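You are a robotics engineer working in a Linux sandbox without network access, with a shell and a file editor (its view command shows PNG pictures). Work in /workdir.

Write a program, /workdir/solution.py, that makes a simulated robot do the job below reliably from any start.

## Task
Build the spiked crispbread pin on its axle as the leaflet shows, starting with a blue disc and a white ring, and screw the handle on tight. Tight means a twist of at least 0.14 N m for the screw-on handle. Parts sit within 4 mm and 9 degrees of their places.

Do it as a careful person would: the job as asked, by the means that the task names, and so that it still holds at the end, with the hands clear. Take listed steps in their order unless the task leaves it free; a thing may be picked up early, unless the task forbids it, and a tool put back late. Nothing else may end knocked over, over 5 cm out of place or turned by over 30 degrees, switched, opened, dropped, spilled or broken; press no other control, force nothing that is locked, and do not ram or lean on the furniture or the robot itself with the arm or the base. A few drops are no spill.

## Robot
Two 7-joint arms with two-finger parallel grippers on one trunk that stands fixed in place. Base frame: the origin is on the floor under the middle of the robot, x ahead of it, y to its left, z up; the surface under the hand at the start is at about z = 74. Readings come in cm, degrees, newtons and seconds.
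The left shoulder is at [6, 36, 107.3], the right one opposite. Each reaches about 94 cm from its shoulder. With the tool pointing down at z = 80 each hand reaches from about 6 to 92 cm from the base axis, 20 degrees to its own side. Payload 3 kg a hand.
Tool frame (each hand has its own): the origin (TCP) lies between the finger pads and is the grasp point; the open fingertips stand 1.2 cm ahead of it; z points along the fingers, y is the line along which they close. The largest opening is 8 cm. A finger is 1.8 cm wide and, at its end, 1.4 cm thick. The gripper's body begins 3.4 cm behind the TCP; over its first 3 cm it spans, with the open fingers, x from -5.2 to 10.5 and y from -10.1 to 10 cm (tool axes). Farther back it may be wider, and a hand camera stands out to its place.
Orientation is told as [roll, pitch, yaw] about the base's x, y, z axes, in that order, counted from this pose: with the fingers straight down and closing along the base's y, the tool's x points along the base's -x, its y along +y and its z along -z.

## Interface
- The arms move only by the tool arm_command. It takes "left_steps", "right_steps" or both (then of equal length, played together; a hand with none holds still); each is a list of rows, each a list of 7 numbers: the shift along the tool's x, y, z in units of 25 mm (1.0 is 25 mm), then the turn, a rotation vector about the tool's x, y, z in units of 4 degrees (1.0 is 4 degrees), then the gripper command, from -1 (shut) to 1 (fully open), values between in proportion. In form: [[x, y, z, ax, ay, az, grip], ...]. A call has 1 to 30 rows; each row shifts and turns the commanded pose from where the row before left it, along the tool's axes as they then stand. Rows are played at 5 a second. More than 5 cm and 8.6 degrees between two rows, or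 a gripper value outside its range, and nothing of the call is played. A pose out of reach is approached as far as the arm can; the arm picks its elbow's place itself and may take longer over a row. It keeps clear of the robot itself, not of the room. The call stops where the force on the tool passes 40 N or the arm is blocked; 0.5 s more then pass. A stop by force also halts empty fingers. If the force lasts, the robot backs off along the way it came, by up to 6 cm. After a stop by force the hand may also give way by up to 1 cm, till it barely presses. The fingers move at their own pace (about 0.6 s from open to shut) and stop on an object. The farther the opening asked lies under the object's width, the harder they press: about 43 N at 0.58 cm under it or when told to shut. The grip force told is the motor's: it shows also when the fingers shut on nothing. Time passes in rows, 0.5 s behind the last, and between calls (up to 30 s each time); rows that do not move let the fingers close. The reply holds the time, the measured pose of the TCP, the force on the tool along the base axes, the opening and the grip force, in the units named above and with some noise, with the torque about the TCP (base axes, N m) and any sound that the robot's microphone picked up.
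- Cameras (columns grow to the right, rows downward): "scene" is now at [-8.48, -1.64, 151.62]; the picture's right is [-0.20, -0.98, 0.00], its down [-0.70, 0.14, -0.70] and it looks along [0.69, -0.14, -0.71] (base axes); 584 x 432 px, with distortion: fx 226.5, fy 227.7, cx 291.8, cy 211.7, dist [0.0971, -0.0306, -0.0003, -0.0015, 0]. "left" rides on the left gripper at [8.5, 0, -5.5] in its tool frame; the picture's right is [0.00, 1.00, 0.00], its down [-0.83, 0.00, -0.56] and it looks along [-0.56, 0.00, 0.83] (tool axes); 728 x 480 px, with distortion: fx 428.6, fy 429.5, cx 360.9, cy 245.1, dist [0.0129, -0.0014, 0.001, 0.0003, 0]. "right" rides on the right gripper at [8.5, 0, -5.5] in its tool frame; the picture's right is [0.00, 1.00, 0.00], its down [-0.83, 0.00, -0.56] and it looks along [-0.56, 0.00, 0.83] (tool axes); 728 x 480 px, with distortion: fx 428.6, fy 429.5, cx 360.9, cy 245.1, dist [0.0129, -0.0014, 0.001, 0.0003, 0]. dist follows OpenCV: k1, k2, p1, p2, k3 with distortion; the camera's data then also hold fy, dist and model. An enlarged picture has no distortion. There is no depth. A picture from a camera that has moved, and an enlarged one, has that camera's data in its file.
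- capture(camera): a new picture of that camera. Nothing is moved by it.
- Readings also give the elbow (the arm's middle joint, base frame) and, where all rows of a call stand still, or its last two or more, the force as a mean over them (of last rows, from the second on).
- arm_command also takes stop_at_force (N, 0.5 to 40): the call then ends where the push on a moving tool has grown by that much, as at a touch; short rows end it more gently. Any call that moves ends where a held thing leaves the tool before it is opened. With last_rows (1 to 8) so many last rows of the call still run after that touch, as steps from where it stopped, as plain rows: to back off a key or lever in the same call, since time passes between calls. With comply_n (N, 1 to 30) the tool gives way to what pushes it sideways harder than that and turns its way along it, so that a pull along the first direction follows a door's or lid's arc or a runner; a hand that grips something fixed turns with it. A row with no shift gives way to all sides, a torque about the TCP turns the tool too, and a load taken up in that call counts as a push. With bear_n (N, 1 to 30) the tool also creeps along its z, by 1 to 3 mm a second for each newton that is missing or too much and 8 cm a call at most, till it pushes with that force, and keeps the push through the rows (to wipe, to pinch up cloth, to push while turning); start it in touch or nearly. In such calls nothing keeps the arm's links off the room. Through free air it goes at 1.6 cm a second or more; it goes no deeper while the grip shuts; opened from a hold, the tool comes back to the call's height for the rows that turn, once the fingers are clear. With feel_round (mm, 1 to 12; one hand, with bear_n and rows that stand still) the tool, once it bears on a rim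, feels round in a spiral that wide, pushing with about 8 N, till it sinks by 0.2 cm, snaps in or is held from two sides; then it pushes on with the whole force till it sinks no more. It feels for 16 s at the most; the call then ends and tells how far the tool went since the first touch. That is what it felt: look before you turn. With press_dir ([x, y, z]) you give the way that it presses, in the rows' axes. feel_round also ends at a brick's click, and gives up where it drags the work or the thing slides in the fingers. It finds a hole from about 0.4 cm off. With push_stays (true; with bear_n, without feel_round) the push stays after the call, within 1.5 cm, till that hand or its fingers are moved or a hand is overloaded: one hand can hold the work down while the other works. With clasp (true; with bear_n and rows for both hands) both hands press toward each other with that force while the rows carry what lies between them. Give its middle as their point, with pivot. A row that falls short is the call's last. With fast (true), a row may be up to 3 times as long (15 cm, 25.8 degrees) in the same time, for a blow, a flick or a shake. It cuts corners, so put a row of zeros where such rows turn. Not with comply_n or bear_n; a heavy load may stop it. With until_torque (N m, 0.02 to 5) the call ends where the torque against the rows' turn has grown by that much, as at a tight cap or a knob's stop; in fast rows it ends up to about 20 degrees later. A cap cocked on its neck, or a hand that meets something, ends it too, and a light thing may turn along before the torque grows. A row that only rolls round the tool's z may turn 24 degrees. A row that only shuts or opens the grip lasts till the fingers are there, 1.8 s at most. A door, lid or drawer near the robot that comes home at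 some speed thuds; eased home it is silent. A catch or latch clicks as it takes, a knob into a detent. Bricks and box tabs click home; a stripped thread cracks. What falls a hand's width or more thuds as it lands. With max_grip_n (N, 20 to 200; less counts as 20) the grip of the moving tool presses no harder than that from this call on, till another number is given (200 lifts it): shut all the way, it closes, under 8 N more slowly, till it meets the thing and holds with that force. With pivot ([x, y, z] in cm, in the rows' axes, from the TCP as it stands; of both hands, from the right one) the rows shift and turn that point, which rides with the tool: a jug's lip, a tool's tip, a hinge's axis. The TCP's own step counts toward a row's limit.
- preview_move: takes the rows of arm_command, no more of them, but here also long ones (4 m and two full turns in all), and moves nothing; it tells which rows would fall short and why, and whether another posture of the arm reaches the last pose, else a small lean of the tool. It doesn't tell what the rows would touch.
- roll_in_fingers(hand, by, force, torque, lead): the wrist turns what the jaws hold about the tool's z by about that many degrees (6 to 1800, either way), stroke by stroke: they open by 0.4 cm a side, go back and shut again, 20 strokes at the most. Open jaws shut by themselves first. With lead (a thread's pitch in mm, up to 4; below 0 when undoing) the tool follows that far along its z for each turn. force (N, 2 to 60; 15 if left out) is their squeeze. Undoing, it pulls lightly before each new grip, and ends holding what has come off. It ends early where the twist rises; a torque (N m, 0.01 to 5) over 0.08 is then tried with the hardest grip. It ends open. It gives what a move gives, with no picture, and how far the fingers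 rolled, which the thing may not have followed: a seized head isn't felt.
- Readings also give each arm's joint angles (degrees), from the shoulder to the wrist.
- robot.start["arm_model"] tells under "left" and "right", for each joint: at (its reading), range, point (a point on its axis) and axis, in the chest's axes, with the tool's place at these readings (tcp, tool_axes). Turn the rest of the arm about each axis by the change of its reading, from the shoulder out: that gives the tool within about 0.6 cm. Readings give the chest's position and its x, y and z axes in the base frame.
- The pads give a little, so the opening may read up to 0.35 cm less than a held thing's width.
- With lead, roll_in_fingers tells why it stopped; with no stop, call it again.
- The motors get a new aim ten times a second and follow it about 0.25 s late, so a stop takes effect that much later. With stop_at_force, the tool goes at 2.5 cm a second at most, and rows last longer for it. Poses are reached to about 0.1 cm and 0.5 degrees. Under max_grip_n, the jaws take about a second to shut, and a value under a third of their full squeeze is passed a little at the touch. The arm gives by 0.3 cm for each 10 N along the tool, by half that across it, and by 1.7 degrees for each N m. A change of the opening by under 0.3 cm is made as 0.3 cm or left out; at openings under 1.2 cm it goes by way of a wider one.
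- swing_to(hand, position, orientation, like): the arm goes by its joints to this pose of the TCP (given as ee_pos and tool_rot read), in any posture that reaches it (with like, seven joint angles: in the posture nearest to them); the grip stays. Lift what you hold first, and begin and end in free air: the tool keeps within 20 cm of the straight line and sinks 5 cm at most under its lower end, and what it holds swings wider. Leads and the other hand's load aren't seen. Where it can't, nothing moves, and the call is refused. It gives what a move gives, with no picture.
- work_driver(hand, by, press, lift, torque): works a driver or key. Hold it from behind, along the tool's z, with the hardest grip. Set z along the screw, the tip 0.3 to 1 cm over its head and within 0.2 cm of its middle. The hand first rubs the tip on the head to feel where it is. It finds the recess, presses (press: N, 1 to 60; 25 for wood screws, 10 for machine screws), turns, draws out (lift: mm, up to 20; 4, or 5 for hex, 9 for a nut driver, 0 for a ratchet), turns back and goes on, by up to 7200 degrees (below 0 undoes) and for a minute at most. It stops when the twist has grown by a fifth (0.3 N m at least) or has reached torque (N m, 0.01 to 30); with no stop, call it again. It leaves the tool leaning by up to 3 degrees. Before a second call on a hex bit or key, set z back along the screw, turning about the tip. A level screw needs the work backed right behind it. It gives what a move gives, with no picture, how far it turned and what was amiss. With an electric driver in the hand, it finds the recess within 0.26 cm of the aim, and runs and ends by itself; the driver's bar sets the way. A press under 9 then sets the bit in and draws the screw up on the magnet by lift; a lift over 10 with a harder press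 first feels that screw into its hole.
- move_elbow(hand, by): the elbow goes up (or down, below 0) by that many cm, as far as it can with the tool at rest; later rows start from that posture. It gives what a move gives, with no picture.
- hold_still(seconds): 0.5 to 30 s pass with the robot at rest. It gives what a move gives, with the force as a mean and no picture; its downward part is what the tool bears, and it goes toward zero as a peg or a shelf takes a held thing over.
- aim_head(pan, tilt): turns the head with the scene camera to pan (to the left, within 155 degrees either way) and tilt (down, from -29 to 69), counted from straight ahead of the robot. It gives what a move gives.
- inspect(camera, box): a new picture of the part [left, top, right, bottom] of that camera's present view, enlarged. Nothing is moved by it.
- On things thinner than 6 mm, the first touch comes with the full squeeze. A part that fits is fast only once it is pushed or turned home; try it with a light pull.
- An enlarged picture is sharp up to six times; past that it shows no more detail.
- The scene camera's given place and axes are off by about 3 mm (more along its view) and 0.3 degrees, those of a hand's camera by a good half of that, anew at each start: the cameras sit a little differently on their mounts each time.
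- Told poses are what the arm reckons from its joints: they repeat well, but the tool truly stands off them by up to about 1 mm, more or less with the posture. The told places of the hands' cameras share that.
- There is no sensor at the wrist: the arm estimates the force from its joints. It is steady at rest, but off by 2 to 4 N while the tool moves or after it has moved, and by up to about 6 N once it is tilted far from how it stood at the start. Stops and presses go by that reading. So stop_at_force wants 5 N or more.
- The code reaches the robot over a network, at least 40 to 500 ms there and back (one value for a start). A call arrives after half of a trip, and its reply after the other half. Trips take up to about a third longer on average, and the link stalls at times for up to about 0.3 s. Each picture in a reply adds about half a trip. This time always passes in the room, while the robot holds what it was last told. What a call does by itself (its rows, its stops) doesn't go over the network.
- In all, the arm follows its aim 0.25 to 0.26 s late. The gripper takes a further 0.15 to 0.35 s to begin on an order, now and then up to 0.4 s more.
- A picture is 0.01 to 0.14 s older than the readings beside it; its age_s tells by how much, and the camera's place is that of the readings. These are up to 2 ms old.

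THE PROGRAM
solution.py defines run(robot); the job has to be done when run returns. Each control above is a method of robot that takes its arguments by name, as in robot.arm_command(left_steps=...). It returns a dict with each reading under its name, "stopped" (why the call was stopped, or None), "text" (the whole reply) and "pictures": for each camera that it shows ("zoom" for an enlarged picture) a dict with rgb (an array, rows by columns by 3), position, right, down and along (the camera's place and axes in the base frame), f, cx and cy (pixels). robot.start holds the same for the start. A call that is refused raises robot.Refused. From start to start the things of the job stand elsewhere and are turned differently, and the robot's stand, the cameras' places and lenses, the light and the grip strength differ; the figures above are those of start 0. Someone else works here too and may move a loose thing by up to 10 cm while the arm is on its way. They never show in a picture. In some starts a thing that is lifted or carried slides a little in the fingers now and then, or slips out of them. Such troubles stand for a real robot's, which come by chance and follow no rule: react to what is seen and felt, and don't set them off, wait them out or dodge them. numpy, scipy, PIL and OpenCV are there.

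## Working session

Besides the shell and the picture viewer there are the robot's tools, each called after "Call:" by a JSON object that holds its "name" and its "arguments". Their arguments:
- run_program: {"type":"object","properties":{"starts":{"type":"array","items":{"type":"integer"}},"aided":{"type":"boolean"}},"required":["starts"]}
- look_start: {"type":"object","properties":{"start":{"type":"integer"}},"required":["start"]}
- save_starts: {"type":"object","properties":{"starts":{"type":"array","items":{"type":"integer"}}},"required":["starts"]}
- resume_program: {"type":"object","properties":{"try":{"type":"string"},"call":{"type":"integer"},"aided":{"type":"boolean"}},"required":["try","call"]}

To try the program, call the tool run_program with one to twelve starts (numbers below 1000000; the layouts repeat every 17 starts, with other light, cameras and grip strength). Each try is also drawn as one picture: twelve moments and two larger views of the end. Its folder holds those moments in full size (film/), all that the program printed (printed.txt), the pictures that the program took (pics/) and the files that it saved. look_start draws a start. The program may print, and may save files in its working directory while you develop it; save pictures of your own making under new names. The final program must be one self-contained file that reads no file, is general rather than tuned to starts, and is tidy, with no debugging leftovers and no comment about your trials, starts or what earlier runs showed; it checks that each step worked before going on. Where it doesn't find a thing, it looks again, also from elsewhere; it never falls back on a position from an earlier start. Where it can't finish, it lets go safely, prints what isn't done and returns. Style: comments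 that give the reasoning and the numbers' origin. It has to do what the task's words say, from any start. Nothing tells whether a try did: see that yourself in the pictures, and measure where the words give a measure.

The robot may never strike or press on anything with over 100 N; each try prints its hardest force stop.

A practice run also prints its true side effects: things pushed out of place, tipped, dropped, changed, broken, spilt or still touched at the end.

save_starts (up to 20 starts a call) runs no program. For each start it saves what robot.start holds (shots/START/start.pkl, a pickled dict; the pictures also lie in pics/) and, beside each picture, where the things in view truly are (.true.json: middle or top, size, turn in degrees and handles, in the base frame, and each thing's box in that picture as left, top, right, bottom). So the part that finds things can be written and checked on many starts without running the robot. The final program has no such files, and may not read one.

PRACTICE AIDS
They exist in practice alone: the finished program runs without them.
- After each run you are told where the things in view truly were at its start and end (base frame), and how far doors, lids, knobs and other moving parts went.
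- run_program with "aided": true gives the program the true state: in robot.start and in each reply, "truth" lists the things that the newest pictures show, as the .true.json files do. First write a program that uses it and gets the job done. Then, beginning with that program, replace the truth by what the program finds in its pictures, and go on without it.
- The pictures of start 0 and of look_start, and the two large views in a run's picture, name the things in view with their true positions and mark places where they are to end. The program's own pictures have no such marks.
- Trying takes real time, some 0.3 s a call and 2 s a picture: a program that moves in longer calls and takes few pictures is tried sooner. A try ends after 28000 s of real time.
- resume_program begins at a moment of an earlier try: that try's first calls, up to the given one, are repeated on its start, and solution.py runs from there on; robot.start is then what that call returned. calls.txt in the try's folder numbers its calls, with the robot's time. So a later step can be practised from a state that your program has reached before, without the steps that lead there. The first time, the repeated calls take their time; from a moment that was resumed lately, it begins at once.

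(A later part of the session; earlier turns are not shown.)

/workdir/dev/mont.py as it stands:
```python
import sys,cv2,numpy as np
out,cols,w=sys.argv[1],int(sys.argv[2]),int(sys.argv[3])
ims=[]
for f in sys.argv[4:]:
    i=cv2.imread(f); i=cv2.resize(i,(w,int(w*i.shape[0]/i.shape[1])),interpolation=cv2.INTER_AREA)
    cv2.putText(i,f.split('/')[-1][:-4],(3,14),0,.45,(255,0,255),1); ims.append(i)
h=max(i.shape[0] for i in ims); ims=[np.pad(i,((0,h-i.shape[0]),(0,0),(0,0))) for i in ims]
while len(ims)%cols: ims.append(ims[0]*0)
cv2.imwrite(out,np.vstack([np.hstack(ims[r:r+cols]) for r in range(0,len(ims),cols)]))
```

```bash
cd /workdir; cat dev/p3.py
```

```text
# ---------------------------------------------------------------- moving a hand


class Trouble(Exception):
    """A step didn't work; it may be tried again."""


class GiveUp(Exception):
    """The job can't go on."""


TOUCH = 7       # N: the force estimate is off by up to 4 N while the tool moves
GRIP = 35       # N: firm on the rigid parts


class Hand:
    """One arm with its gripper and camera, and its latest readings."""

    def __init__(self, robot, name):
        self.robot, self.name = robot, name
        self.arm = Arm(name, robot.start)
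        self.read(robot.start)
        self.told_mount = self.arm.tool.inverse() @ camera_pose(robot.start["pictures"][name])
        self.mount = self.told_mount
        self.calibrated = False
        self.grip = 1.0
        self.parked = False
        self.entry = self.pose      # where its way down began
        self.load = None            # the part in its fingers, with the pose that it lay in
        self.held = None            # that part's pose in the tool frame
        self.axle = None            # the stand as this arm sees it, if it reaches over it

    def read(self, reply):
        angles = Rotation.from_euler("xyz", reply[f"{self.name}_tool_rot"], degrees=True)
        self.pose = Pose(np.array(reply[f"{self.name}_ee_pos"]), angles.as_matrix() @ FINGERS_DOWN)
        self.q = np.array(reply[f"{self.name}_joint angles"])
        self.width = reply[f"{self.name}_gripper_width"]
        return reply

    def look(self):
        picture = self.robot.capture(camera=self.name)["pictures"][self.name]
        if not self.calibrated and self.width > 7.5:
            mount, quality = true_mount(View(picture, self.told_mount, self.told_mount, self.width))
            if quality > 0.9:
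                self.mount, self.calibrated = mount, True
        return View(picture, self.told_mount, self.mount, self.width)

    def play(self, rows, **options):
        """Plays the rows, 30 to a call; returns why they were stopped, or None."""
        for first in range(0, len(rows), 30):
            steps = [[float(value) for value in row] for row in rows[first:first + 30]]
            stopped = self.read(self.robot.arm_command(**{f"{self.name}_steps": steps}, **options))["stopped"]
            if stopped:
                return stopped
        return None

    def rows(self, poses, step):
        rows, last = [], self.pose
        for pose in poses:
            twist = last.turn_to(pose)
            count = int(max(length(pose.p - last.p) / step, length(twist) / 7)) + 1
            for i in range(count):
                shift = (pose.p - last.p) @ last.toward(pose, i / count).R
                rows.append([*shift / count / 2.5, *twist / count / 4, self.grip])
            last = pose
        return rows

    def move(self, *poses, step=2.0):
        """Through free air. At 2 cm a row even a blow on the stand stays near 50 N."""
        stopped = self.play(self.rows(poses, step))
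        if stopped or length(self.pose.p - poses[-1].p) > 1:
            raise Trouble(f"the {self.name} hand didn't get through: {stopped or 'out of reach'}")

    def place(self, pose):
        """Like move, but also takes out what the joints' friction leaves over."""
        for _ in range(3):
            self.move(pose, step=1.0)
            if length(self.pose.p - pose.p) < 0.07 and length(self.pose.turn_to(pose)) < 0.6:
                return

    def feel(self, pose, step=0.5):
        """Goes toward the pose and ends at a touch; returns whether there was one."""
        return bool(self.play(self.rows([pose], step), stop_at_force=TOUCH))

    def holds(self, kind):
        """Whether the jaws stand at the part's width; the pads give by up to 0.35 cm."""
        least, most = (HANDLE_FLATS, 3.0) if kind == "handle" else (2 * RADIUS[kind] - 0.2, 2 * RADIUS[kind])
        return least - 0.4 < self.width < most + 0.1

    def open(self, width):
        self.load = None
        self.grip = min(width / 4 - 1, 1.0)
        self.play([[0] * 6 + [self.grip]])

    def shut(self, force):
        self.grip = -1.0
        self.play([[0] * 6 + [self.grip]], max_grip_n=force)

    def swing(self, q):
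        p, R = (value[0] for value in self.arm.forward(q[None])[:2])
        if abs(q - self.q).max() > 1:
            angles = Rotation.from_matrix(R @ FINGERS_DOWN).as_euler("xyz", degrees=True)
            try:
                stopped = self.read(self.robot.swing_to(hand=self.name, position=p.tolist(),
                                                        orientation=angles.tolist(), like=q.tolist()))["stopped"]
            except self.robot.Refused as refusal:
                stopped = str(refusal)
            if stopped or length(self.pose.p - p) > 2:
                self.entry = self.pose
                raise Trouble(f"the {self.name} arm's swing failed: {stopped}")
        self.entry = Pose(p, R)

    def posture(self, x, y, z, yaw=0.0, tilt=0.0):
        """The plain posture for this place of the TCP, or None where it is out of reach."""
        q, allowed = self.arm.posture(np.array([[x, y, z]], float), tool_axes(yaw, tilt)[None], np.zeros(1))
        return q[0] if allowed[0] else None

    def rise(self):
        """Straight up from the table, then on to where the way down began."""
        if self.pose.p[2] < self.entry.p[2] - 1:
            lift = min(HOVER, self.entry.p[2] - self.pose.p[2])
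            self.move(self.pose + lift * Z, Pose(self.entry.p, self.pose.R), step=2.5)

# ---------------------------------------------------------------- the work

# Places to look from: x, y to the hand's own side, tilt. From 34 cm over the table the first
# two, with both hands, show all of the work area; the others show it from other sides.
LOOKOUTS = [(44, 25, 28), (60, 21, 0), (50, 0, 15), (50, 45, 15), (68, 35, 0), (66, 5, 0)]
LOOKOUT_HEIGHT = TABLE + 34
PARKING = (42, 45)
TRIES = 8


class Job:
    def __init__(self, robot):
        self.hands = [Hand(robot, name) for name in ("left", "right")]
        self.room = Room()
        self.stacked = 0
        self.handle_tight = False

    # ---- getting about

    def builders(self):
        return [hand for hand in self.hands if hand.axle]

    def park(self, hand):
        if not hand.parked:
            hand.rise()
            hand.swing(hand.posture(PARKING[0], hand.arm.side * PARKING[1], LOOKOUT_HEIGHT))
            hand.parked = True

    def swing(self, hand, q):
        """Swings one arm, with the other parked; by a high place in front if the direct way is tight."""
        for other in self.hands:
            if other is not hand:
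                self.park(other)
        hand.rise()
        hand.parked = False
        if self.room.swing_room(hand.arm, hand.q, q, hand.width) < 2:
            hand.swing(hand.posture(46, hand.arm.side * 25, LOOKOUT_HEIGHT + 4))
        hand.swing(q)

    def go_down(self, way):
        """To HOVER over the goal, or straight down to it where the way is taken with a part in hand."""
        self.swing(way.hand, way.entry)
        way.hand.move(way.goal + HOVER * Z)

    # ---- looking round

    def survey(self):
        """Finds the stand, the leaflet and the loose parts."""
        views = []
        for number, (x, y, tilt) in enumerate(LOOKOUTS):
            for hand in sorted(self.hands, key=lambda hand: hand.arm.side * hand.pose.p[1]):
                hand.swing(hand.posture(x, hand.arm.side * y, LOOKOUT_HEIGHT, tilt=tilt))
                views.append(hand.look())
                if y < 20:
                    hand.swing(hand.posture(PARKING[0], hand.arm.side * PARKING[1], LOOKOUT_HEIGHT))
            if number == 0:
                continue
            stand, quality = max(filter(None, map(find_stand, views)), key=lambda found: found[1], default=(None, 0))
            if quality > 0.7 and all(hand.calibrated for hand in self.hands):
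                leaflet, quality = find_leaflet(views, stand)
                if quality > 0.5:
                    break
        else:
            raise GiveUp("the stand and the leaflet were not found")
        self.room.stand, self.room.leaflet = stand, leaflet
        for view in views:
            self.room.note(view)

    def over_axle(self, hand, yaw=0.0):
        return hand.posture(*self.room.stand.p[:2], TRAVEL, yaw)

    def measure_axle(self):
        """Each arm that reaches well over the axle sees it for itself: its own error of 1 mm then cancels."""
        for hand in self.hands:
            q = self.over_axle(hand)
            if q is None or q[3] < 45:
                continue
            for yaw in (0, -45 * hand.arm.side):
                self.swing(hand, self.over_axle(hand, yaw))
                view = hand.look()
                self.room.note(view)
                pose, quality = fit([view], STAND, self.room.stand, [0.5, 0.5, 0.05, 0, 0, 2], 0.5)
                if quality > 0.7:
                    hand.axle = pose
                    break
        if not self.builders():
            raise GiveUp("no hand reaches over the axle")
        self.room.stand = self.builders()[0].axle

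    def loose(self, kind):
        """The loose parts of this kind; looks from more and more places if none is known."""
        lookouts = [(hand, place) for hand in sorted(self.hands, key=lambda hand: hand.parked) for place in LOOKOUTS]
        lookouts.sort(key=lambda lookout: LOOKOUTS.index(lookout[1]) >= 2)
        for hand, (x, y, tilt) in lookouts:
            if any(part.kind == kind for part in self.room.parts):
                break
            hand.open(8)
            self.swing(hand, hand.posture(x, hand.arm.side * y, LOOKOUT_HEIGHT, tilt=tilt))
            self.room.note(hand.look())
        parts = [part for part in self.room.parts if part.kind == kind]
        if not parts:
            raise GiveUp(f"no loose {kind} is to be seen on the table")
        return parts

    def look_for(self, hand, part):
        """From close above: the part has to lie within 1.5 cm of where the way was planned to."""
        planned = part.pose.p
        if part not in self.room.note(hand.look()) or length(part.pose.p - planned) > 1.5:
            if part in self.room.parts and length(part.pose.p - planned) <= 1.5:
                self.room.parts.remove(part)
            raise Trouble(f"the {part.kind} is no longer where it was seen")

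    # ---- taking and putting down

    def pick(self, part, way, only_to_move=False):
        """Grips the part and lifts it."""
        hand, kind = way.hand, part.kind

        def grasp():
            options = [Pose(p, R) for p, R, _ in zip(*grasps(kind, part.pose, only_to_move))]
            misses = [length(pose.p - way.goal.p) + length(pose.turn_to(way.goal)) / 10 for pose in options]
            if min(misses) > 2.5:
                raise Trouble(f"the {kind} lies differently than planned")
            return options[np.argmin(misses)]

        hand.grip = opening(kind) / 4 - 1
        self.go_down(way)
        self.look_for(hand, part)
        goal = grasp()
        if kind == "handle":
            if hand.feel(goal):
                raise Trouble("the fingers met something beside the handle")
            height = 0.0
        else:
            # The parts are flat: the fingertips find the table and stay 1 mm over it.
            hand.move(goal + 2 * Z)
            if not hand.feel(goal + -0.7 * Z, step=0.3) or hand.pose.p[2] > goal.p[2] + 0.35:
                raise Trouble(f"the fingers didn't come down beside the {kind}")
            height = hand.pose.p[2] - TABLE - FINGER_TIP
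            hand.place(goal + height * Z)

        view = hand.look()
        pose, quality = fit([view], SHAPES[kind], part.pose + height * Z, [0.3, 0.3, 0.04, 0, 0, 3 * (kind in RINGS + ("handle",))])
        if quality < GOOD_FIT or not has_colour(view, kind, pose):
            raise Trouble(f"the {kind} isn't between the fingers")
        part.pose = pose + -height * Z
        goal = grasp() + height * Z
        if length(hand.pose.p - goal.p) > 0.07:
            hand.place(goal)
        hand.shut(GRIP)
        if not hand.holds(kind):
            hand.open(opening(kind))
            raise Trouble(f"the fingers didn't shut on the {kind}")
        hand.load, hand.held = part, hand.pose.inverse() @ pose
        hand.held.p[1] = 0      # the jaws centre it
        self.room.parts.remove(part)
        hand.rise()

    def check_load(self, hand):
        """Measures where the part now sits in the fingers; it may have slid on the way."""
        kind, held = hand.load.kind, hand.held
        if not hand.holds(kind):
            raise Trouble(f"the {kind} slipped out of the fingers")
        view = hand.look()
        own = view.in_tool_frame()
        play = [0.3, 0.1, 0.3, 2, 4, 4 * (kind in RINGS + ("handle",))]
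        best, quality = fit([own], SHAPES[kind], held, play)
        if quality < 0.8:
            for x, z, tilt in zip(*grid([-0.5, 0, 0.5], [0, 0.5], [-12, 0, 12])):
                guess = Pose(held.p + [x, 0, z], turn(Y, tilt) @ held.R)
                other, other_quality = fit([own], SHAPES[kind], guess, np.multiply(play, 2), 0.5)
                if other_quality > quality + 0.05:
                    best, quality = other, other_quality
        if quality > GOOD_FIT:
            hand.held = best
        return view

    def put_down(self, hand, places):
        """Sets the held part down in the best of these poses and returns it as it lies then."""
        kind = hand.load.kind
        tools = [place @ hand.held.inverse() for place in places]
        way = find_way(self.room, [hand], np.array([tool.p for tool in tools]), np.array([tool.R for tool in tools]),
                       np.arange(len(tools)) / len(tools), opening(kind)) if tools else None
        if not way:
            raise Trouble(f"there is no room to put the {kind} down")
        place = way.goal @ hand.held
        self.go_down(way)
        self.check_load(hand)
        tool = place @ hand.held.inverse()
        hand.move(tool + 2 * Z)
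        touched = hand.feel(tool + -0.6 * Z, step=0.3)
        hand.open(opening(kind) + 0.6)
        hand.move(hand.pose + HOVER * Z)
        seen = [part for part in self.room.note(hand.look()) if part.kind == kind and length(part.pose.p - place.p) < 3]
        if not touched or not seen:
            raise Trouble(f"the {kind} isn't where it was put down")
        return seen[0]

    def drag(self, part, way):
        """Pulls the part over the table under one fingertip: rubber holds it better than the table does."""
        hand, planned = way.hand, part.pose.p
        hand.grip = 1.0
        self.go_down(way)
        self.look_for(hand, part)
        goal = way.goal + (part.pose.p - planned) * [1, 1, 0]
        hand.move(goal + 1.5 * Z)
        if not hand.feel(goal + -0.5 * Z, step=0.3):
            raise Trouble(f"the fingertip didn't meet the {part.kind}")
        start = hand.pose
        hand.play(hand.rows([start + way.shift], 0.7), bear_n=8, press_dir=(-Z @ start.R).tolist())
        part.pose = part.pose + (hand.pose.p - start.p) * [1, 1, 0]
        hand.move(hand.pose + HOVER * Z)
        self.room.note(hand.look())
        hand.move(goal + HOVER * Z)

    # ---- bringing parts into the open

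    def with_full_stack(self):
        room = copy.copy(self.room)
        room.stack_top = TABLE + COLLAR_TOP + sum(THICK[kind] for kind in ORDER)
        return room

    def way_to(self, part, room=None):
        return find_way(room or self.room, self.builders(), *grasps(part.kind, part.pose), opening(part.kind), part)

    def easy_places(self, part):
        """Free poses on the table from which a builder can take the part well, best first."""
        poses = [Pose(np.append(spot[:2], part.pose.p[2]), turn(Z, yaw) @ part.pose.R)
                 for spot in free_spots(self.room, part) for yaw in range(0, 360, 45)]
        ease = ease_of_grasp(self.with_full_stack(), self.builders(), part.kind, poses, part)
        return [pose for pose, value in zip(poses, ease) if value > min(2.4, ease.max() - 0.1)]

    def way_to_shift(self, part):
        """A way to carry the part elsewhere or, where that is tight, to drag it."""
        way = find_way(self.room, self.hands, *grasps(part.kind, part.pose, True), opening(part.kind), part)
        if way and way.room > 1.5:
            return way
        drag = find_drag(self.room, self.with_full_stack(), self.hands, part)
        return max(filter(None, (way, drag)), key=lambda option: option.merit, default=None)

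    def shift(self, part, way):
        if way.shift is not None:
            self.drag(part, way)
        else:
            places = self.easy_places(part)
            self.pick(part, way, only_to_move=True)
            self.put_down(way.hand, places)

    def open_up(self):
        """Parts behind the axle or at the end of the reach are moved now, while the axle is slim."""
        def awkward(part):
            way = self.way_to(part, self.with_full_stack())
            return not way or way.room < 1.2

        for kind in RADIUS:
            self.loose(kind)
        for _ in range(2 * len(ORDER)):
            best = None
            for part in filter(awkward, sorted(self.room.parts, key=lambda part: part.pose.p[0])):
                way = self.way_to_shift(part)
                if way and (not best or way.merit > best[1].merit):
                    best = part, way
                if best and best[1].merit > 0.5:
                    break
            if not best:
                return
            try:
                self.shift(*best)
            except Trouble as trouble:
                self.recover(trouble)

    def fetch(self, kind):
        """Takes a part of this kind with a hand that reaches the axle; returns that hand."""
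        for _ in range(TRIES):
            options = [(part, self.way_to(part)) for part in self.loose(kind)]
            options = [option for option in options if option[1]]
            if options:
                part, way = max(options, key=lambda option: option[1].merit - 0.3 * option[1].hand.parked)
                self.pick(part, way)
                return way.hand
            options = [(part, self.way_to_shift(part)) for part in self.loose(kind)]
            options = [option for option in options if option[1]]
            if not options:
                break
            self.shift(*max(options, key=lambda option: option[1].merit))
        raise GiveUp(f"no {kind} can be reached")

    # ---- stacking

    def on_axle(self, hand, height, symmetry, yaw=0):
        """The tool pose nearest to this yaw that holds the part level on the axle's line."""
        tools = [hand.axle @ level(0, 0, height, spin) @ hand.held.inverse() for spin in range(0, 360, symmetry)]
        return min(tools, key=lambda tool: abs(wrap(tool_yaw(tool) - yaw, 360)))

    def add(self, kind):
        hand = self.fetch(kind)
        symmetry = 90 if kind in RINGS else 5
        yaw = tool_yaw(self.on_axle(hand, 0, symmetry))
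        self.swing(hand, self.over_axle(hand, yaw))
        seat = self.room.stack_top - TABLE + THICK[kind] / 2
        # The palm, 3.4 cm behind the TCP, must stay over the stud; from there the part slides home.
        lowest = STUD_TOP - 3.3
        for _ in range(3):
            hand.move(self.on_axle(hand, STUD_TOP + 2, symmetry, yaw))
            self.check_load(hand)
            hand.place(self.on_axle(hand, STUD_TOP + 1.2, symmetry, yaw))
            hand.feel(self.on_axle(hand, max(lowest, seat - 0.1), symmetry, yaw))
            if not hand.holds(kind):
                raise Trouble(f"the {kind} slipped out of the fingers")
            if (hand.pose @ hand.held).p[2] - TABLE < max(lowest, seat) + 0.5:
                break
            hand.move(hand.pose + 3 * Z, step=1.0)
        else:
            raise Trouble(f"the {kind} doesn't go onto the axle")
        hand.open(opening(kind))
        hand.rise()
        if not self.sees_on_stack(hand, kind, seat):
            raise GiveUp(f"the {kind} isn't seen in its place on the axle")
        self.stacked += 1
        self.room.stack_top += THICK[kind]

    def sees_on_stack(self, hand, kind, seat):
        for yaw in (None, -60 * hand.arm.side):
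            if yaw:
                self.swing(hand, self.over_axle(hand, yaw))
            view = hand.look()
            self.room.note(view.without([hand.axle(puck(3.2, seat - 1, seat + 1))]))
            expected = hand.axle @ level(0, 0, seat)
            play = [0.2, 0.2, 0.3, 1, 1, 4 * (kind in RINGS)]
            pose, quality = fit([view.without([hand.axle(puck(0.6, seat + 1, STUD_TOP))])], SHAPES[kind], expected, play)
            if quality > GOOD_FIT and has_colour(view, kind, pose) and abs(pose.p[2] - expected.p[2]) < 0.4:
                return True
        return False

    # ---- the handle

    def stand_handle_up(self):
        hand = self.fetch("handle")
        places = [level(*spot[:2], TABLE + HANDLE_LENGTH / 2, yaw)
                  for spot in free_spots(self.room, None) for yaw in range(0, 360, 30)]
        ease = ease_of_grasp(self.room, self.builders(), "handle", places, None)
        handle = self.put_down(hand, [place for place, value in zip(places, ease) if value > 2])
        if not is_standing(handle.pose):
            raise Trouble("the handle didn't stay upright")

    def fit_handle(self):
        if not is_standing(self.loose("handle")[0].pose):
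            self.stand_handle_up()
        hand = self.fetch("handle")
        raise GiveUp("stop here")

    # ---- the whole

    def recover(self, trouble):
        """After a step that failed: hands up and empty, and a new look at the table."""
        print(f"Trying again: {trouble}.")
        for hand in self.hands:
            if hand.parked:
                continue
            hand.rise()
            if hand.load and hand.holds(hand.load.kind):
                self.put_down(hand, self.easy_places(hand.load))
                hand.rise()
            hand.open(8)
            self.room.note(hand.look())

    def persist(self, step, *arguments):
        for _ in range(TRIES):
            try:
                return step(*arguments)
            except Trouble as trouble:
                self.recover(trouble)
        raise GiveUp("a step failed again and again")

    def work(self):
        self.survey()
        self.measure_axle()
        self.open_up()
        for kind in ORDER:
            self.persist(self.add, kind)
        self.persist(self.fit_handle)


def run(robot):
    job = Job(robot)
    try:
        job.work()
    except (Trouble, GiveUp) as reason:
        print(f"Not done: {reason}.")
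```

```bash
cd /workdir; cat dev/dbg.py; cat build.sh; cat dev/ed.py; cat dev/ds.py
```

```text
# ======== development hooks (never in the final file) ========
import pickle as _pk, traceback as _tb, time as _tm
_LOG=open('dbg.txt','w'); _N=[0]; _TRUTH=[None]; _VIEWS=[]
np.set_printoptions(precision=2,suppress=True,linewidth=200)
def _p(*a): print(*a,file=_LOG,flush=True)
def _ps(P):
    return f'{P.p} {Rotation.from_matrix(P.R).as_euler("xyz",degrees=True).round(1)}' if isinstance(P,Pose) else str(P)
class _Spy:
    def __init__(s,r): s._r=r; s.start=r.start; s.Refused=r.Refused
    def __getattr__(s,n):
        f=getattr(s._r,n)
        def g(**k):
            _N[0]+=1; r=f(**k)
            if r.get('truth'): _TRUTH[0]=r['truth']
            h=k.get('hand') or k.get('camera') or ('left' if 'left_steps' in k else 'right')
            if h+'_ee_pos' in r:
                o={a:(np.round(b,2).tolist() if a!='hand' else b) for a,b in k.items() if not a.endswith('steps') and a not in('hand','orientation','position')}
                known=('stopped','text','time_s','chest position','chest axes','head pan, tilt','truth','pictures')
                ex={a:b for a,b in r.items() if a not in known and not a.startswith(('left_','right_')) and 'joints allow' not in a}
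                _p(f'  #{_N[0]} t{r["time_s"]} {n[:5]} {h[0]} n{len(k.get(h+"_steps",[]))}',r[h+'_ee_pos'],r[h+'_tool_rot'],'F',r[h+'_force'],'T',r[h+'_wrist_torque'][2],'w',r[h+'_gripper_width'],r[h+'_finger_force'],'q',np.round(r[h+'_joint angles']).astype(int).tolist(),o or '',r['stopped'] or '',ex or '')
            else: _p(f'  #{_N[0]} {n} {h}')
            return r
        return g
def _wrap(cls,name,show=None):
    f=getattr(cls,name)
    def g(s,*a,**k):
        d=[f'{x.kind}@{x.pose.p}' if isinstance(x,Part) else f'way({x.hand.name} {_ps(Pose(x.goal.p,x.goal.R@FINGERS_DOWN))} room {x.room:.1f} shift {x.shift})' if isinstance(x,Way) else x if isinstance(x,str) else '' for x in a]
        _p(f'> {name}',*d)
        try: r=f(s,*a,**k)
        except Exception as e: _p(f'< {name} !! {e!r}'); raise
        if show: _p(f'< {name}',show(s,a,r))
        return r
    setattr(cls,name,g)
_wrap(Job,'survey',lambda s,a,r:f'stand {_ps(s.room.stand)} leaflet {_ps(s.room.leaflet)} parts {len(s.room.parts)} mounts {[h.mount.p for h in s.hands]}')
_wrap(Job,'measure_axle',lambda s,a,r:f'{[_ps(h.axle) for h in s.hands]} parts {len(s.room.parts)}')
def _held(h):
    r=h.held; out=_ps(Pose(r.p,FINGERS_DOWN@r.R))
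    T=[t for t in (_TRUTH[0] or []) if length(np.array(t['centre'])-(h.pose@r).p)<2]
    return out+''.join(f" TRUE {h.pose.inverse()(np.array(t['centre']))} tilt {t['tilt']}" for t in T)
_wrap(Job,'pick',lambda s,a,r:_held(a[1].hand)); _wrap(Job,'check_load',lambda s,a,r:_held(a[0]))
for _n in('add','drag','put_down','recover','fit_handle','stand_handle_up'): _wrap(Job,_n)
_fit0=fit
def fit(views,shape,guess,play,reach=0.3):
    r=_fit0(views,shape,guess,play,reach)
    import sys
    c=sys._getframe(1).f_code.co_name
    if c in('pick','check_load','sees_on_stack','measure_axle','find_stud','handle_on_axle'): _p(f'    fit[{c}] {_ps(r[0])} moved {r[0].p-guess.p} q {r[1]:.2f}')
    return r
_run0=run
def run(robot):
    t=_tm.time(); c=_tm.process_time()
    try: _run0(_Spy(robot))
    except Exception: _p(_tb.format_exc()); print(_tb.format_exc()[-700:])
    print(f'calls {_N[0]} wall {_tm.time()-t:.0f}s cpu {_tm.process_time()-c:.0f}s')
#!/bin/sh
cd /workdir; cat dev/p1.py dev/p2.py dev/p3.py "$@" > solution.py; python3 -c "import ast;ast.parse(open('/workdir/solution.py').read())"; wc -l solution.py
class Ed:
    def __init__(s,f): s.f='/workdir/dev/'+f; s.s=open(s.f).read()
    def rep(s,a,b):
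        assert s.s.count(a)==1,(s.s.count(a),a); s.s=s.s.replace(a,b); s.save()
    def between(s,a,b,new):
        i=s.s.index(a); j=s.s.index(b,i); s.s=s.s[:i]+new+s.s[j:]; s.save()
    def save(s): open(s.f,'w').write(s.s)
import pickle,json,glob,sys,time
exec(open('/workdir/dev/p1.py').read())
def told_mount(st,h):
    m=st['arm_model'][h]; R=np.array(m['tool_axes']).T; U,_,V=np.linalg.svd(R)
    return Pose(np.array(st[h+'_ee_pos']),U@V).inverse()@camera_pose(st['pictures'][h])
def loadpic(f):
    c=json.load(open(f.replace('.png','.json'))); c={k:(np.array(v) if isinstance(v,list) else v) for k,v in c.items()}
    c['rgb']=cv2.imread(f)[...,::-1].copy(); return c
def draw(view,items,s=1,crop=None):
    im=np.clip(view.rgb,0,255).astype(np.uint8)[...,::-1]; im=cv2.resize(im,None,fx=s,fy=s,interpolation=cv2.INTER_CUBIC)
    for shape,pose,*txt in items:
        b,view.blinds=view.blinds,(view.blinds if shape.solids else [])
        pts,n,_=view.outline(shape,pose); view.blinds=b
        for u in view.project(pose(pts)): cv2.circle(im,tuple(np.round((u+.5)*s-.5).astype(int)),0 if s<2 else 1,(255,0,255),-1)
        if txt: cv2.putText(im,txt[0],tuple(np.round(view.project(pose.p)*s).astype(int)),0,.45,(0,0,255),1)
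    if crop: im=im[crop[1]*s:crop[3]*s,crop[0]*s:crop[2]*s]
    return im
def sheet(ims,cols,f='/workdir/pics/m1.png'):
    h=max(i.shape[0] for i in ims); w=max(i.shape[1] for i in ims); ims=[np.pad(i,((0,h-i.shape[0]),(0,w-i.shape[1]),(0,0))) for i in ims]
    while len(ims)%cols: ims.append(ims[0]*0)
    cv2.imwrite(f,np.vstack([np.hstack(ims[r:r+cols]) for r in range(0,len(ims),cols)]))
np.set_printoptions(precision=2,suppress=True,linewidth=170)
KIND={'end disc':'disc','white spiked ring':'white','green spiked ring':'green','ring spacer':'spacer','screw-on handle':'handle','pin axle':'axle'}
LEAF={0:(105.1,-8.4,-93),3:(102.7,7.2,-89),4:(99.1,.8,-93),5:(95.3,-13.5,-88),9:(91.8,-8.8,-95),11:(103.1,7.5,-93),12:(90.1,-19.9,-87),15:(93.8,-11.6,-92),16:(105,9.5,-90)}
def things(i):
    T={}
    for c in ['scene','left','right']:
        for t in json.load(open(f'/workdir/shots/{i}/pics/000_{c}.true.json'))['things']: T[(t['name'],tuple(t['centre']))]=t
    return list(T.values())
def part_yaw(p): return azimuth(p.pose.R[:,2] if p.kind=='handle' else p.pose.R[:,0])
```

```bash
cd /workdir; ls runs runs/009_start13; sed -n 1,135p runs/009_start13/dbg.txt | cut -c1-190 | grep -v "^  #.* arm_c" | head -120
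```

```text
runs:
002_start3
003_start3
004_start3
005_start3
006_start3
007_start0
007_start11
007_start12
007_start15
007_start16
007_start4
007_start5
007_start9
008_start13
009_start13

runs/009_start13:
calls.txt
dbg.txt
film
film.png
pics
printed.txt
solution.py
> survey
  #1 t1.6 swing r n0 [44.0, -25.02, 107.97] [-0.2, 28.0, -0.2] F [0.7, 0.6, -1.4] T -0.06 w 8.0 0.0 q [14, -9, -1, 125, 6, 91, 12] {'like': [12.97, -9.25, 0.0, 125.35, 6.04, 91.3, 11.62]}  
  #2 capture right
  #3 t3.3 swing l n0 [43.99, 24.93, 107.96] [-0.1, 27.8, -0.1] F [1.4, 2.5, -1.1] T 0.19 w 8.0 0.2 q [12, -9, 0, 126, 6, 91, 12] {'like': [12.94, -9.31, 0.0, 125.39, 6.03, 91.3, 11.61]}  
  #4 capture left
  #5 t5.0 swing l n0 [60.01, 20.97, 108.02] [-0.1, -0.1, 0.1] F [-0.9, 0.2, -0.3] T 0.16 w 8.0 0.0 q [13, 2, 2, 115, 0, 63, 16] {'like': [15.51, 1.78, 0.0, 114.96, -0.0, 63.26, 15.52]}  
  #6 capture left
  #7 t6.6 swing r n0 [59.95, -20.95, 107.99] [-0.2, 0.3, 0.1] F [-1.0, -1.1, -3.6] T -0.14 w 8.0 0.0 q [14, 2, 1, 115, 0, 64, 16] {'like': [15.54, 1.84, 0.0, 114.89, -0.0, 63.28, 15.52]}  
  #8 capture right
< survey stand [61.79  4.93 74.  ] [ 0.   0.  -0.1] leaflet [84.59  6.53 74.  ] [0. 0. 7.] parts 14 mounts [array([ 8.58,  0.21, -5.38]), array([ 8.6 , -0.14, -5.73])]
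> measure_axle
  #9 t16.1 swing r n0 [41.99, -45.04, 108.02] [0.0, 0.0, 0.0] F [-1.4, -1.9, -2.0] T -0.09 w 8.0 0.1 q [-14, -32, 0, 148, 0, 64, -14] {'like': [-14.01, -31.94, 0.0, 148.46, 0.0, 63.49, -14.0
  #10 t17.5 swing l n0 [61.79, 4.87, 104.96] [0.0, -0.1, 0.1] F [-0.2, 0.1, -0.9] T 0.03 w 8.0 0.0 q [28, 17, 1, 100, 0, 64, 30] {'like': [29.1, 16.61, 0.0, 99.51, 0.0, 63.87, 29.11]}  
  #11 capture left
    fit[measure_axle] [62.01  4.99 73.99] [ 0.  0. -0.] moved [ 0.22  0.07 -0.01] q 0.95
  #12 t20.5 swing l n0 [41.98, 45.03, 108.02] [-0.1, -0.1, 0.1] F [0.9, -1.4, 0.0] T 0.14 w 8.0 0.1 q [-14, -32, 0, 148, 0, 63, -14] {'like': [-14.06, -31.98, 0.0, 148.48, -0.0, 63.49, -14.0
  #13 t23.8 swing r n0 [61.81, 4.93, 105.08] [-0.1, 0.2, 0.1] F [0.6, -0.7, -1.0] T -0.07 w 8.0 0.0 q [35, 27, 1, 84, -1, 69, 37] {'like': [36.27, 26.81, 0.0, 84.21, -0.0, 68.99, 36.25]}  
  #14 capture right
    fit[measure_axle] [61.84  4.91 74.  ] [ 0.  0. -0.] moved [ 0.05 -0.01  0.  ] q 0.95
< measure_axle ['[62.01  4.99 73.99] [ 0.  0. -0.]', '[61.84  4.91 74.  ] [ 0.  0. -0.]'] parts 14
> pick handle@[ 72.59 -12.25  75.46] way(right [ 72.59 -12.25  75.46] [   0.     0.  -179.4] room 3.0 shift None)
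  #15 t32.7 swing r n0 [72.62, -12.28, 105.02] [0.0, 0.0, -179.2] F [-1.0, -0.4, -1.1] T 0.07 w 8.0 0.1 q [18, 30, 2, 79, -1, 71, -161] {'like': [19.64, 29.98, 0.0, 79.23, -0.01, 70.8, -160.
  #17 capture right
  #19 capture right
    fit[pick] [ 72.78 -12.17  75.52] [-179.1   87.9    1.9] moved [-0.02  0.07 -0.03] q 0.84
< pick !! Trouble("the handle isn't between the fingers")
> recover 
  #22 capture right
> pick handle@[ 72.79 -12.24  75.55] way(right [ 72.79 -12.24  75.55] [   0.     0.  -178.3] room 3.0 shift None)
  #23 t47.8 swing r n0 [72.77, -12.27, 104.97] [0.0, -0.2, -178.3] F [-1.7, -0.2, -2.3] T -0.07 w 8.0 0.2 q [18, 30, 2, 78, -1, 71, -162] {'like': [19.6, 30.41, 0.0, 78.55, -0.01, 71.06, -16
  #25 capture right
  #27 capture right
    fit[pick] [ 72.77 -12.17  75.5 ] [-180.    87.8    1. ] moved [-0.    0.08 -0.01] q 0.83
< pick !! Trouble("the handle isn't between the fingers")
> recover 
  #30 capture right
> pick handle@[ 72.77 -12.25  75.52] way(right [ 72.77 -12.25  75.52] [   0.     0.  -178.3] room 3.0 shift None)
  #31 t63.1 swing r n0 [72.82, -12.21, 105.03] [0.0, 0.1, -178.3] F [0.3, -0.8, -2.2] T -0.05 w 8.0 0.1 q [17, 30, 3, 79, -2, 71, -161] {'like': [19.6, 30.36, 0.0, 78.62, -0.01, 71.03, -162.
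  #33 capture right
  #35 capture right
    fit[pick] [ 72.77 -12.23  75.52] [-180.    87.8    1.1] moved [-0.   -0.   -0.04] q 0.82
< pick !! Trouble("the handle isn't between the fingers")
> recover 
  #38 capture right
> pick handle@[ 72.77 -12.22  75.56] way(right [ 72.77 -12.22  75.56] [   0.     0.  -178.3] room 3.0 shift None)
  #39 t78.3 swing r n0 [72.77, -12.23, 104.99] [0.0, -0.1, -178.3] F [-0.7, -0.3, -1.3] T -0.01 w 8.0 0.0 q [18, 30, 2, 79, -1, 71, -162] {'like': [19.62, 30.38, 0.0, 78.58, -0.01, 71.04, -1
  #41 capture right
  #43 capture right
    fit[pick] [ 72.78 -12.21  75.52] [176.4  88.   -2.5] moved [ 0.01  0.02 -0.04] q 0.83
< pick !! Trouble("the handle isn't between the fingers")
> recover 
  #46 capture right
> pick handle@[ 72.77 -12.23  75.56] way(right [ 72.77 -12.23  75.56] [   0.     0.  -178.4] room 3.0 shift None)
  #47 t93.2 swing r n0 [72.75, -12.2, 104.98] [0.0, -0.1, -178.3] F [-1.2, -0.7, -1.0] T 0.13 w 8.0 0.1 q [18, 30, 2, 79, -1, 71, -162] {'like': [19.61, 30.36, 0.0, 78.62, -0.01, 71.03, -162
  #49 capture right
  #51 capture right
    fit[pick] [ 72.78 -12.27  75.5 ] [177.2  87.8  -0.4] moved [ 0.02 -0.04 -0.04] q 0.84
< pick !! Trouble("the handle isn't between the fingers")
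> recover 
  #54 capture right
> pick handle@[ 72.76 -12.23  75.55] way(right [ 72.76 -12.23  75.55] [   0.     0.  -178.3] room 3.0 shift None)
  #55 t108.2 swing r n0 [72.73, -12.17, 105.02] [0.0, 0.3, -178.3] F [-1.5, -0.8, 0.3] T 0.08 w 8.0 0.2 q [18, 30, 2, 79, -1, 70, -162] {'like': [19.61, 30.34, 0.0, 78.65, -0.01, 71.02, -162
  #57 capture right
< pick !! Trouble('the handle is no longer where it was seen')
> recover 
  #60 capture right
> pick handle@[ 72.78 -12.22  75.44] way(right [ 72.78 -12.22  75.44] [   0.     0.  -178.3] room 3.0 shift None)
  #61 t118.8 swing r n0 [72.76, -12.24, 105.0] [0.1, -0.2, -178.3] F [0.4, -1.3, -1.9] T -0.05 w 8.0 0.1 q [18, 30, 2, 78, -1, 71, -162] {'like': [19.62, 30.39, 0.0, 78.57, -0.01, 71.05, -16
  #63 capture right
< pick !! Trouble('the handle is no longer where it was seen')
> recover 
  #66 capture right
> pick handle@[ 72.76 -12.23  75.45] way(right [ 72.76 -12.23  75.45] [   0.     0.  -178.4] room 3.0 shift None)
  #67 t129.7 swing r n0 [72.76, -12.25, 104.94] [0.1, 0.1, -178.3] F [-1.3, 0.3, -1.3] T 0.08 w 8.0 0.0 q [18, 30, 2, 79, -1, 71, -161] {'like': [19.61, 30.35, 0.0, 78.63, -0.01, 71.03, -161
  #69 capture right
  #71 capture right
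    fit[pick] [ 72.77 -12.22  75.52] [176.9  87.8  -2.1] moved [-0.02  0.03 -0.05] q 0.83
< pick !! Trouble("the handle isn't between the fingers")
> recover 
  #74 capture right
> pick handle@[ 72.79 -12.25  75.57] way(right [ 72.79 -12.25  75.57] [   0.     0.  -178.3] room 3.0 shift None)
  #75 t144.8 swing r n0 [72.85, -12.26, 104.97] [-0.2, -0.1, -178.6] F [0.2, -0.3, -1.0] T 0.01 w 8.0 0.1 q [17, 30, 4, 78, -2, 71, -161] {'like': [19.59, 30.4, 0.0, 78.56, -0.01, 71.05, -16
  #77 capture right
< pick !! Trouble('the handle is no longer where it was seen')
> recover 
  #80 capture right
> pick handle@[ 72.78 -12.24  75.44] way(right [ 72.78 -12.24  75.44] [   0.     0.  -178.3] room 3.0 shift None)
  #81 t155.7 swing r n0 [72.74, -12.25, 105.08] [0.2, 0.2, -178.1] F [0.9, -1.1, 0.6] T 0.03 w 8.0 0.0 q [17, 30, 3, 79, -2, 71, -161] {'like': [19.6, 30.38, 0.0, 78.6, -0.01, 71.04, -162.15
  #83 capture right
  #85 capture right
    fit[pick] [ 72.79 -12.2   75.52] [176.8  87.8  -2.1] moved [-0.01  0.03 -0.05] q 0.83
< pick [0.02 0.   0.02] [169.4  87.7 169.6] TRUE [-0.06 -0.04  0.04] tilt 92
> put_down  
  #89 t174.7 swing r n0 [56.98, -33.02, 105.01] [-0.4, 0.2, -88.3] F [1.1, -0.2, -1.4] T 0.09 w 2.0 28.7 q [8, -5, -4, 127, 0, 58, 92] {'like': [3.49, -4.74, -0.18, 127.3, 0.18, 57.78, 91.67
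> check_load 
  #91 capture right
```

```bash
cd /workdir; grep -n "fit_handle" runs/009_start13/dbg.txt; tail -62 runs/009_start13/dbg.txt | cut -c1-210; ls runs/009_start13/pics | tr '\n' ' ' | sed 's/[0-9]*_[a-z]*\.json//g'
```

```text
548:> fit_handle
576:< fit_handle !! Trouble("the handle isn't where it was put down")
581:> fit_handle
599:< fit_handle !! GiveUp('stop here')
    fit[check_load] [-0.03  0.    0.92] [-179.9   -0.3  179.8] moved [-0.02  0.   -0.02] q 1.00
< check_load [-0.03  0.    0.92] [0.1 0.3 0.2] TRUE [ 0.02 -0.04  0.99] tilt 0
  #355 t567.6 arm_c l n1 [61.91, 5.04, 98.07] [0.0, -0.1, 0.2] F [0.1, -0.1, -0.2] T 0.07 w 5.65 28.9 q [28, 21, 1, 104, 0, 55, 29]   
  #356 t568.4 arm_c l n1 [62.04, 4.96, 98.09] [0.1, -0.6, -0.4] F [-0.8, -0.3, 0.2] T 0.04 w 5.65 29.2 q [28, 21, 1, 104, -1, 55, 29]   
  #357 t569.2 arm_c l n1 [61.98, 5.01, 98.1] [-0.5, -0.2, -0.4] F [-0.3, -0.8, -1.3] T -0.05 w 5.65 29.1 q [28, 21, 1, 104, 0, 55, 28]   
  #358 t571.2 arm_c l n7 [61.94, 5.01, 95.12] [0.0, -0.1, -0.4] F [0.0, -0.8, 0.0] T 0.2 w 5.65 29.1 q [28, 23, 1, 106, 0, 52, 29] {'stop_at_force': 7}  
  #359 t572.4 arm_c l n1 [61.99, 5.01, 95.13] [0.0, -0.1, 0.1] F [-0.8, -1.0, 0.4] T 0.08 w 6.96 0.1 q [28, 23, 1, 105, 0, 52, 29]   
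  #360 t574.0 arm_c l n5 [61.98, 5.0, 104.98] [0.0, -0.1, 0.1] F [-0.9, -0.6, -1.2] T -0.03 w 6.96 0.0 q [28, 17, 1, 99, 0, 64, 29]   
  #361 capture left
    fit[sees_on_stack] [62.03  5.02 94.08] [-0.1  0.1 -0. ] moved [ 0.02  0.03 -0.15] q 1.00
> fit_handle
> stand_handle_up
> pick handle@[ 57.01 -33.    75.55] way(right [ 57.05 -35.    75.58] [  0.   45.  -88.7] room 3.0 shift None)
  #362 t576.7 swing l n0 [41.98, 45.03, 108.01] [0.1, -0.2, 0.1] F [0.2, -0.3, -1.7] T -0.07 w 6.96 0.1 q [-14, -32, 0, 149, 0, 63, -14] {'like': [-14.06, -31.98, 0.0, 148.48, -0.0, 63.49, -14.05]}  
  #363 t579.1 swing r n0 [57.05, -35.03, 105.01] [-0.2, 44.9, -89.0] F [-3.0, -1.5, 0.2] T -0.26 w 7.02 0.1 q [-13, 2, 0, 124, 45, 74, 55] {'like': [-9.27, 1.67, -3.81, 123.59, 45.34, 74.73, 55.04]}  
  #364 t582.1 arm_c r n12 [57.15, -34.95, 82.61] [0.0, 45.0, -88.7] F [-0.8, -0.1, 0.6] T -0.08 w 4.61 0.1 q [-9, 26, -1, 125, 56, 57, 34]   
  #365 capture right
  #366 t586.2 arm_c r n15 [57.0, -34.99, 75.48] [0.0, 45.0, -88.7] F [-1.6, -1.6, -1.3] T -0.07 w 4.61 0.1 q [-10, 36, 0, 121, 60, 53, 28] {'stop_at_force': 7}  
  #367 capture right
    fit[pick] [ 57.01 -33.04  75.52] [178.2  88.3  89.5] moved [0.03 0.01 0.03] q 0.97
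  #368 t587.2 arm_c r n1 [57.03, -35.1, 75.59] [0.0, 44.9, -88.7] F [-2.2, -0.5, -1.6] T -0.18 w 4.61 0.0 q [-10, 36, 0, 121, 60, 53, 28]   
  #369 t588.4 arm_c r n1 [57.03, -35.11, 75.59] [-0.1, 44.9, -88.7] F [-2.0, -1.1, -1.0] T -0.16 w 2.0 28.8 q [-10, 36, 0, 121, 60, 53, 28] {'max_grip_n': 35}  
  #370 t591.4 arm_c r n12 [56.92, -35.01, 104.94] [-0.1, 44.9, -88.8] F [-1.1, -1.0, -1.9] T -0.26 w 2.0 29.2 q [-10, 2, -4, 124, 45, 75, 55]   
< pick [1.42 0.   1.51] [ 0.2 46.8  0.2] TRUE [1.47 0.03 1.52] tilt 92
> put_down  
  #371 t596.5 swing r n0 [41.91, -9.06, 105.01] [0.2, -46.9, 59.6] F [1.1, -0.8, -1.6] T 0.07 w 2.0 28.9 q [39, -25, 2, 158, 82, 14, -94] {'like': [38.94, -25.02, 2.43, 157.43, 81.66, 14.38, -93.77]}  
  #372 t599.0 arm_c r n10 [42.02, -9.24, 86.52] [-0.4, -46.6, 60.0] F [-1.4, -1.7, -0.2] T -0.04 w 2.0 29.4 q [34, 5, 2, 150, 137, 25, -157]   
> check_load 
  #373 capture right
    fit[check_load] [ 1.55 -0.01  1.38] [-179.9  -45.9 -179.9] moved [ 0.14 -0.01 -0.13] q 0.95
< check_load [ 1.55 -0.01  1.38] [ 0.1 45.9 -0.1] TRUE [1.43 0.01 1.57] tilt 0
  #374 t600.4 arm_c r n3 [42.01, -8.93, 81.58] [0.1, -46.2, 60.2] F [-2.4, -1.9, -1.0] T 0.14 w 2.0 29.6 q [34, 14, 0, 147, 142, 30, -164]   
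  #375 t602.8 arm_c r n9 [42.04, -8.91, 79.64] [-0.3, -45.7, 60.5] F [-0.3, -3.9, -0.1] T 0.18 w 2.0 29.1 q [35, 18, 0, 146, 144, 32, -167] {'stop_at_force': 7} stopped in row 9 (right hand): the force on the t
  #376 t604.0 arm_c r n1 [42.03, -8.91, 79.64] [-0.4, -45.7, 60.6] F [-0.1, -3.3, -1.5] T 0.18 w 5.19 0.1 q [35, 18, 0, 146, 144, 32, -167]   
  #377 t605.4 arm_c r n4 [41.96, -8.93, 86.59] [-0.3, -45.7, 60.5] F [-1.7, -3.1, -2.9] T -0.05 w 5.19 0.1 q [35, 6, 2, 149, 136, 24, -156]   
  #378 capture right
< put_down !! Trouble("the handle isn't where it was put down")
< stand_handle_up !! Trouble("the handle isn't where it was put down")
< fit_handle !! Trouble("the handle isn't where it was put down")
> recover 
  #379 t608.1 arm_c r n8 [41.85, -9.13, 105.01] [-0.3, -45.7, 60.5] F [-1.6, -2.2, -3.2] T -0.14 w 5.19 0.0 q [37, -25, 4, 158, 78, 15, -91]   
  #380 t609.3 arm_c r n1 [41.87, -9.11, 105.01] [-0.3, -45.7, 60.0] F [-1.2, -1.1, -3.1] T -0.15 w 8.0 0.1 q [37, -25, 4, 158, 79, 15, -91]   
  #381 capture right
> fit_handle
  #382 t610.4 arm_c r n1 [41.87, -9.11, 105.01] [-0.3, -45.7, 60.0] F [-1.3, -1.2, -3.0] T -0.15 w 8.0 0.1 q [37, -25, 4, 158, 79, 15, -91]   
  #383 t613.6 swing r n0 [44.03, -25.03, 108.01] [0.0, 28.2, -0.1] F [-2.0, 0.2, 0.2] T 0.02 w 8.0 0.0 q [11, -9, 2, 125, 6, 92, 11] {'like': [12.97, -9.25, 0.0, 125.35, 6.04, 91.3, 11.62]}  
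  #384 capture right
> pick handle@[41.88 -8.85 77.52] way(left [41.89 -8.84 78.62] [ 0.   0.  55.4] room 3.0 shift None)
  #385 t616.4 swing r n0 [42.1, -45.0, 108.01] [0.2, 0.0, -0.1] F [-0.7, -0.1, -0.6] T 0.17 w 8.0 0.0 q [-13, -32, -1, 148, 0, 64, -14] {'like': [-14.01, -31.94, 0.0, 148.46, 0.0, 63.49, -14.02]}  
  #386 t620.0 swing l n0 [41.89, -8.85, 104.99] [-0.1, 0.0, 55.4] F [-0.1, 0.2, -0.8] T 0.1 w 6.96 0.1 q [51, 6, 1, 115, 0, 60, 107] {'like': [51.32, 5.6, -0.0, 114.66, -0.0, 59.74, 106.76]}  
  #387 t622.6 arm_c l n10 [41.83, -8.87, 85.6] [0.0, 0.0, 55.4] F [-0.1, -0.8, -0.3] T 0.15 w 4.55 0.0 q [50, 23, 1, 122, -1, 35, 107]   
  #388 capture left
  #389 t626.7 arm_c l n15 [42.21, -8.69, 78.58] [0.1, 0.0, 64.6] F [0.2, -1.3, -0.4] T 0.29 w 4.55 0.0 q [61, 33, -9, 120, 11, 28, 108] {'stop_at_force': 7}  
  #390 capture left
    fit[pick] [42.04 -8.92 77.46] [-0.4 -1.8 64.7] moved [-0.21 -0.17  0.01] q 0.88
  #391 t627.6 arm_c l n1 [42.13, -8.96, 78.61] [0.1, 0.0, 64.6] F [0.4, -0.8, -1.4] T 0.14 w 4.55 0.1 q [63, 33, -11, 120, 12, 28, 107]   
  #392 t628.4 arm_c l n1 [41.99, -8.99, 78.49] [0.1, 0.0, 65.1] F [0.3, -0.3, -2.0] T 0.13 w 4.55 0.1 q [63, 33, -11, 120, 13, 28, 108]   
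  #393 t629.2 arm_c l n1 [41.96, -8.9, 78.53] [-0.3, -0.3, 64.6] F [-1.2, -0.5, -2.0] T 0.15 w 4.55 0.1 q [63, 33, -11, 120, 12, 28, 108]   
  #394 t630.4 arm_c l n1 [41.97, -8.89, 78.53] [-0.3, -0.3, 64.6] F [-1.4, -0.7, -1.7] T 0.13 w 2.0 29.0 q [63, 33, -11, 120, 12, 28, 108] {'max_grip_n': 35}  
  #395 t633.1 arm_c l n11 [41.92, -8.76, 105.02] [-0.3, -0.3, 64.6] F [0.0, -0.7, -3.2] T 0.11 w 2.0 29.1 q [66, 6, -15, 115, 1, 60, 115]   
< pick [0.   0.   1.07] [-0.1 -1.5  0.1] TRUE [-0.08 -0.04  1.02] tilt 0
< fit_handle !! GiveUp('stop here')
 000_left.png  000_right.png  000_scene.png  002_right.png  004_left.png  007_left.png  009_right.png  013_left.png  017_right.png  021_right.png  024_right.png  027_right.png  031_right.png  034_right.png  037_right.png  041_right.png  044_right.png  047_right.png  051_right.png  054_right.png  057_right.png  061_right.png  064_right.png  067_right.png  071_right.png  075_right.png  079_right.png  082_right.png  086_right.png  089_right.png  092_right.png  096_right.png  099_right.png  103_right.png  105_right.png  113_right.png  119_right.png  124_right.png  128_right.png  134_right.png  141_right.png  145_right.png  149_right.png  155_right.png  162_right.png  166_right.png  170_right.png  176_right.png  181_right.png  186_left.png  192_left.png  200_left.png  205_left.png  209_left.png  214_left.png  220_left.png  227_left.png  230_left.png  235_left.png  243_left.png  250_left.png  253_left.png  257_left.png  263_left.png  269_left.png  272_left.png  277_left.png  283_left.png  290_left.png  294_right.png  299_right.png  305_right.png  311_right.png  315_left.png  320_left.png  326_left.png  331_left.png  335_right.png  341_right.png  350_right.png  357_right.png  360_right.png  365_right.png  373_right.png  380_right.png  384_left.png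  389_left.png  397_left.png  404_left.png  409_right.png  411_right.png  417_right.png  422_right.png  425_right.png  429_right.png  433_left.png  435_left.png 
```

```bash
cd /workdir; P=runs/009_start13/pics; python3 dev/mont.py pics/m1.png 3 520 $P/021_right.png $P/024_right.png $P/411_right.png $P/417_right.png $P/422_right.png $P/425_right.png $P/429_right.png $P/433_left.png $P/435_left.png
```

```text
(no output)
```

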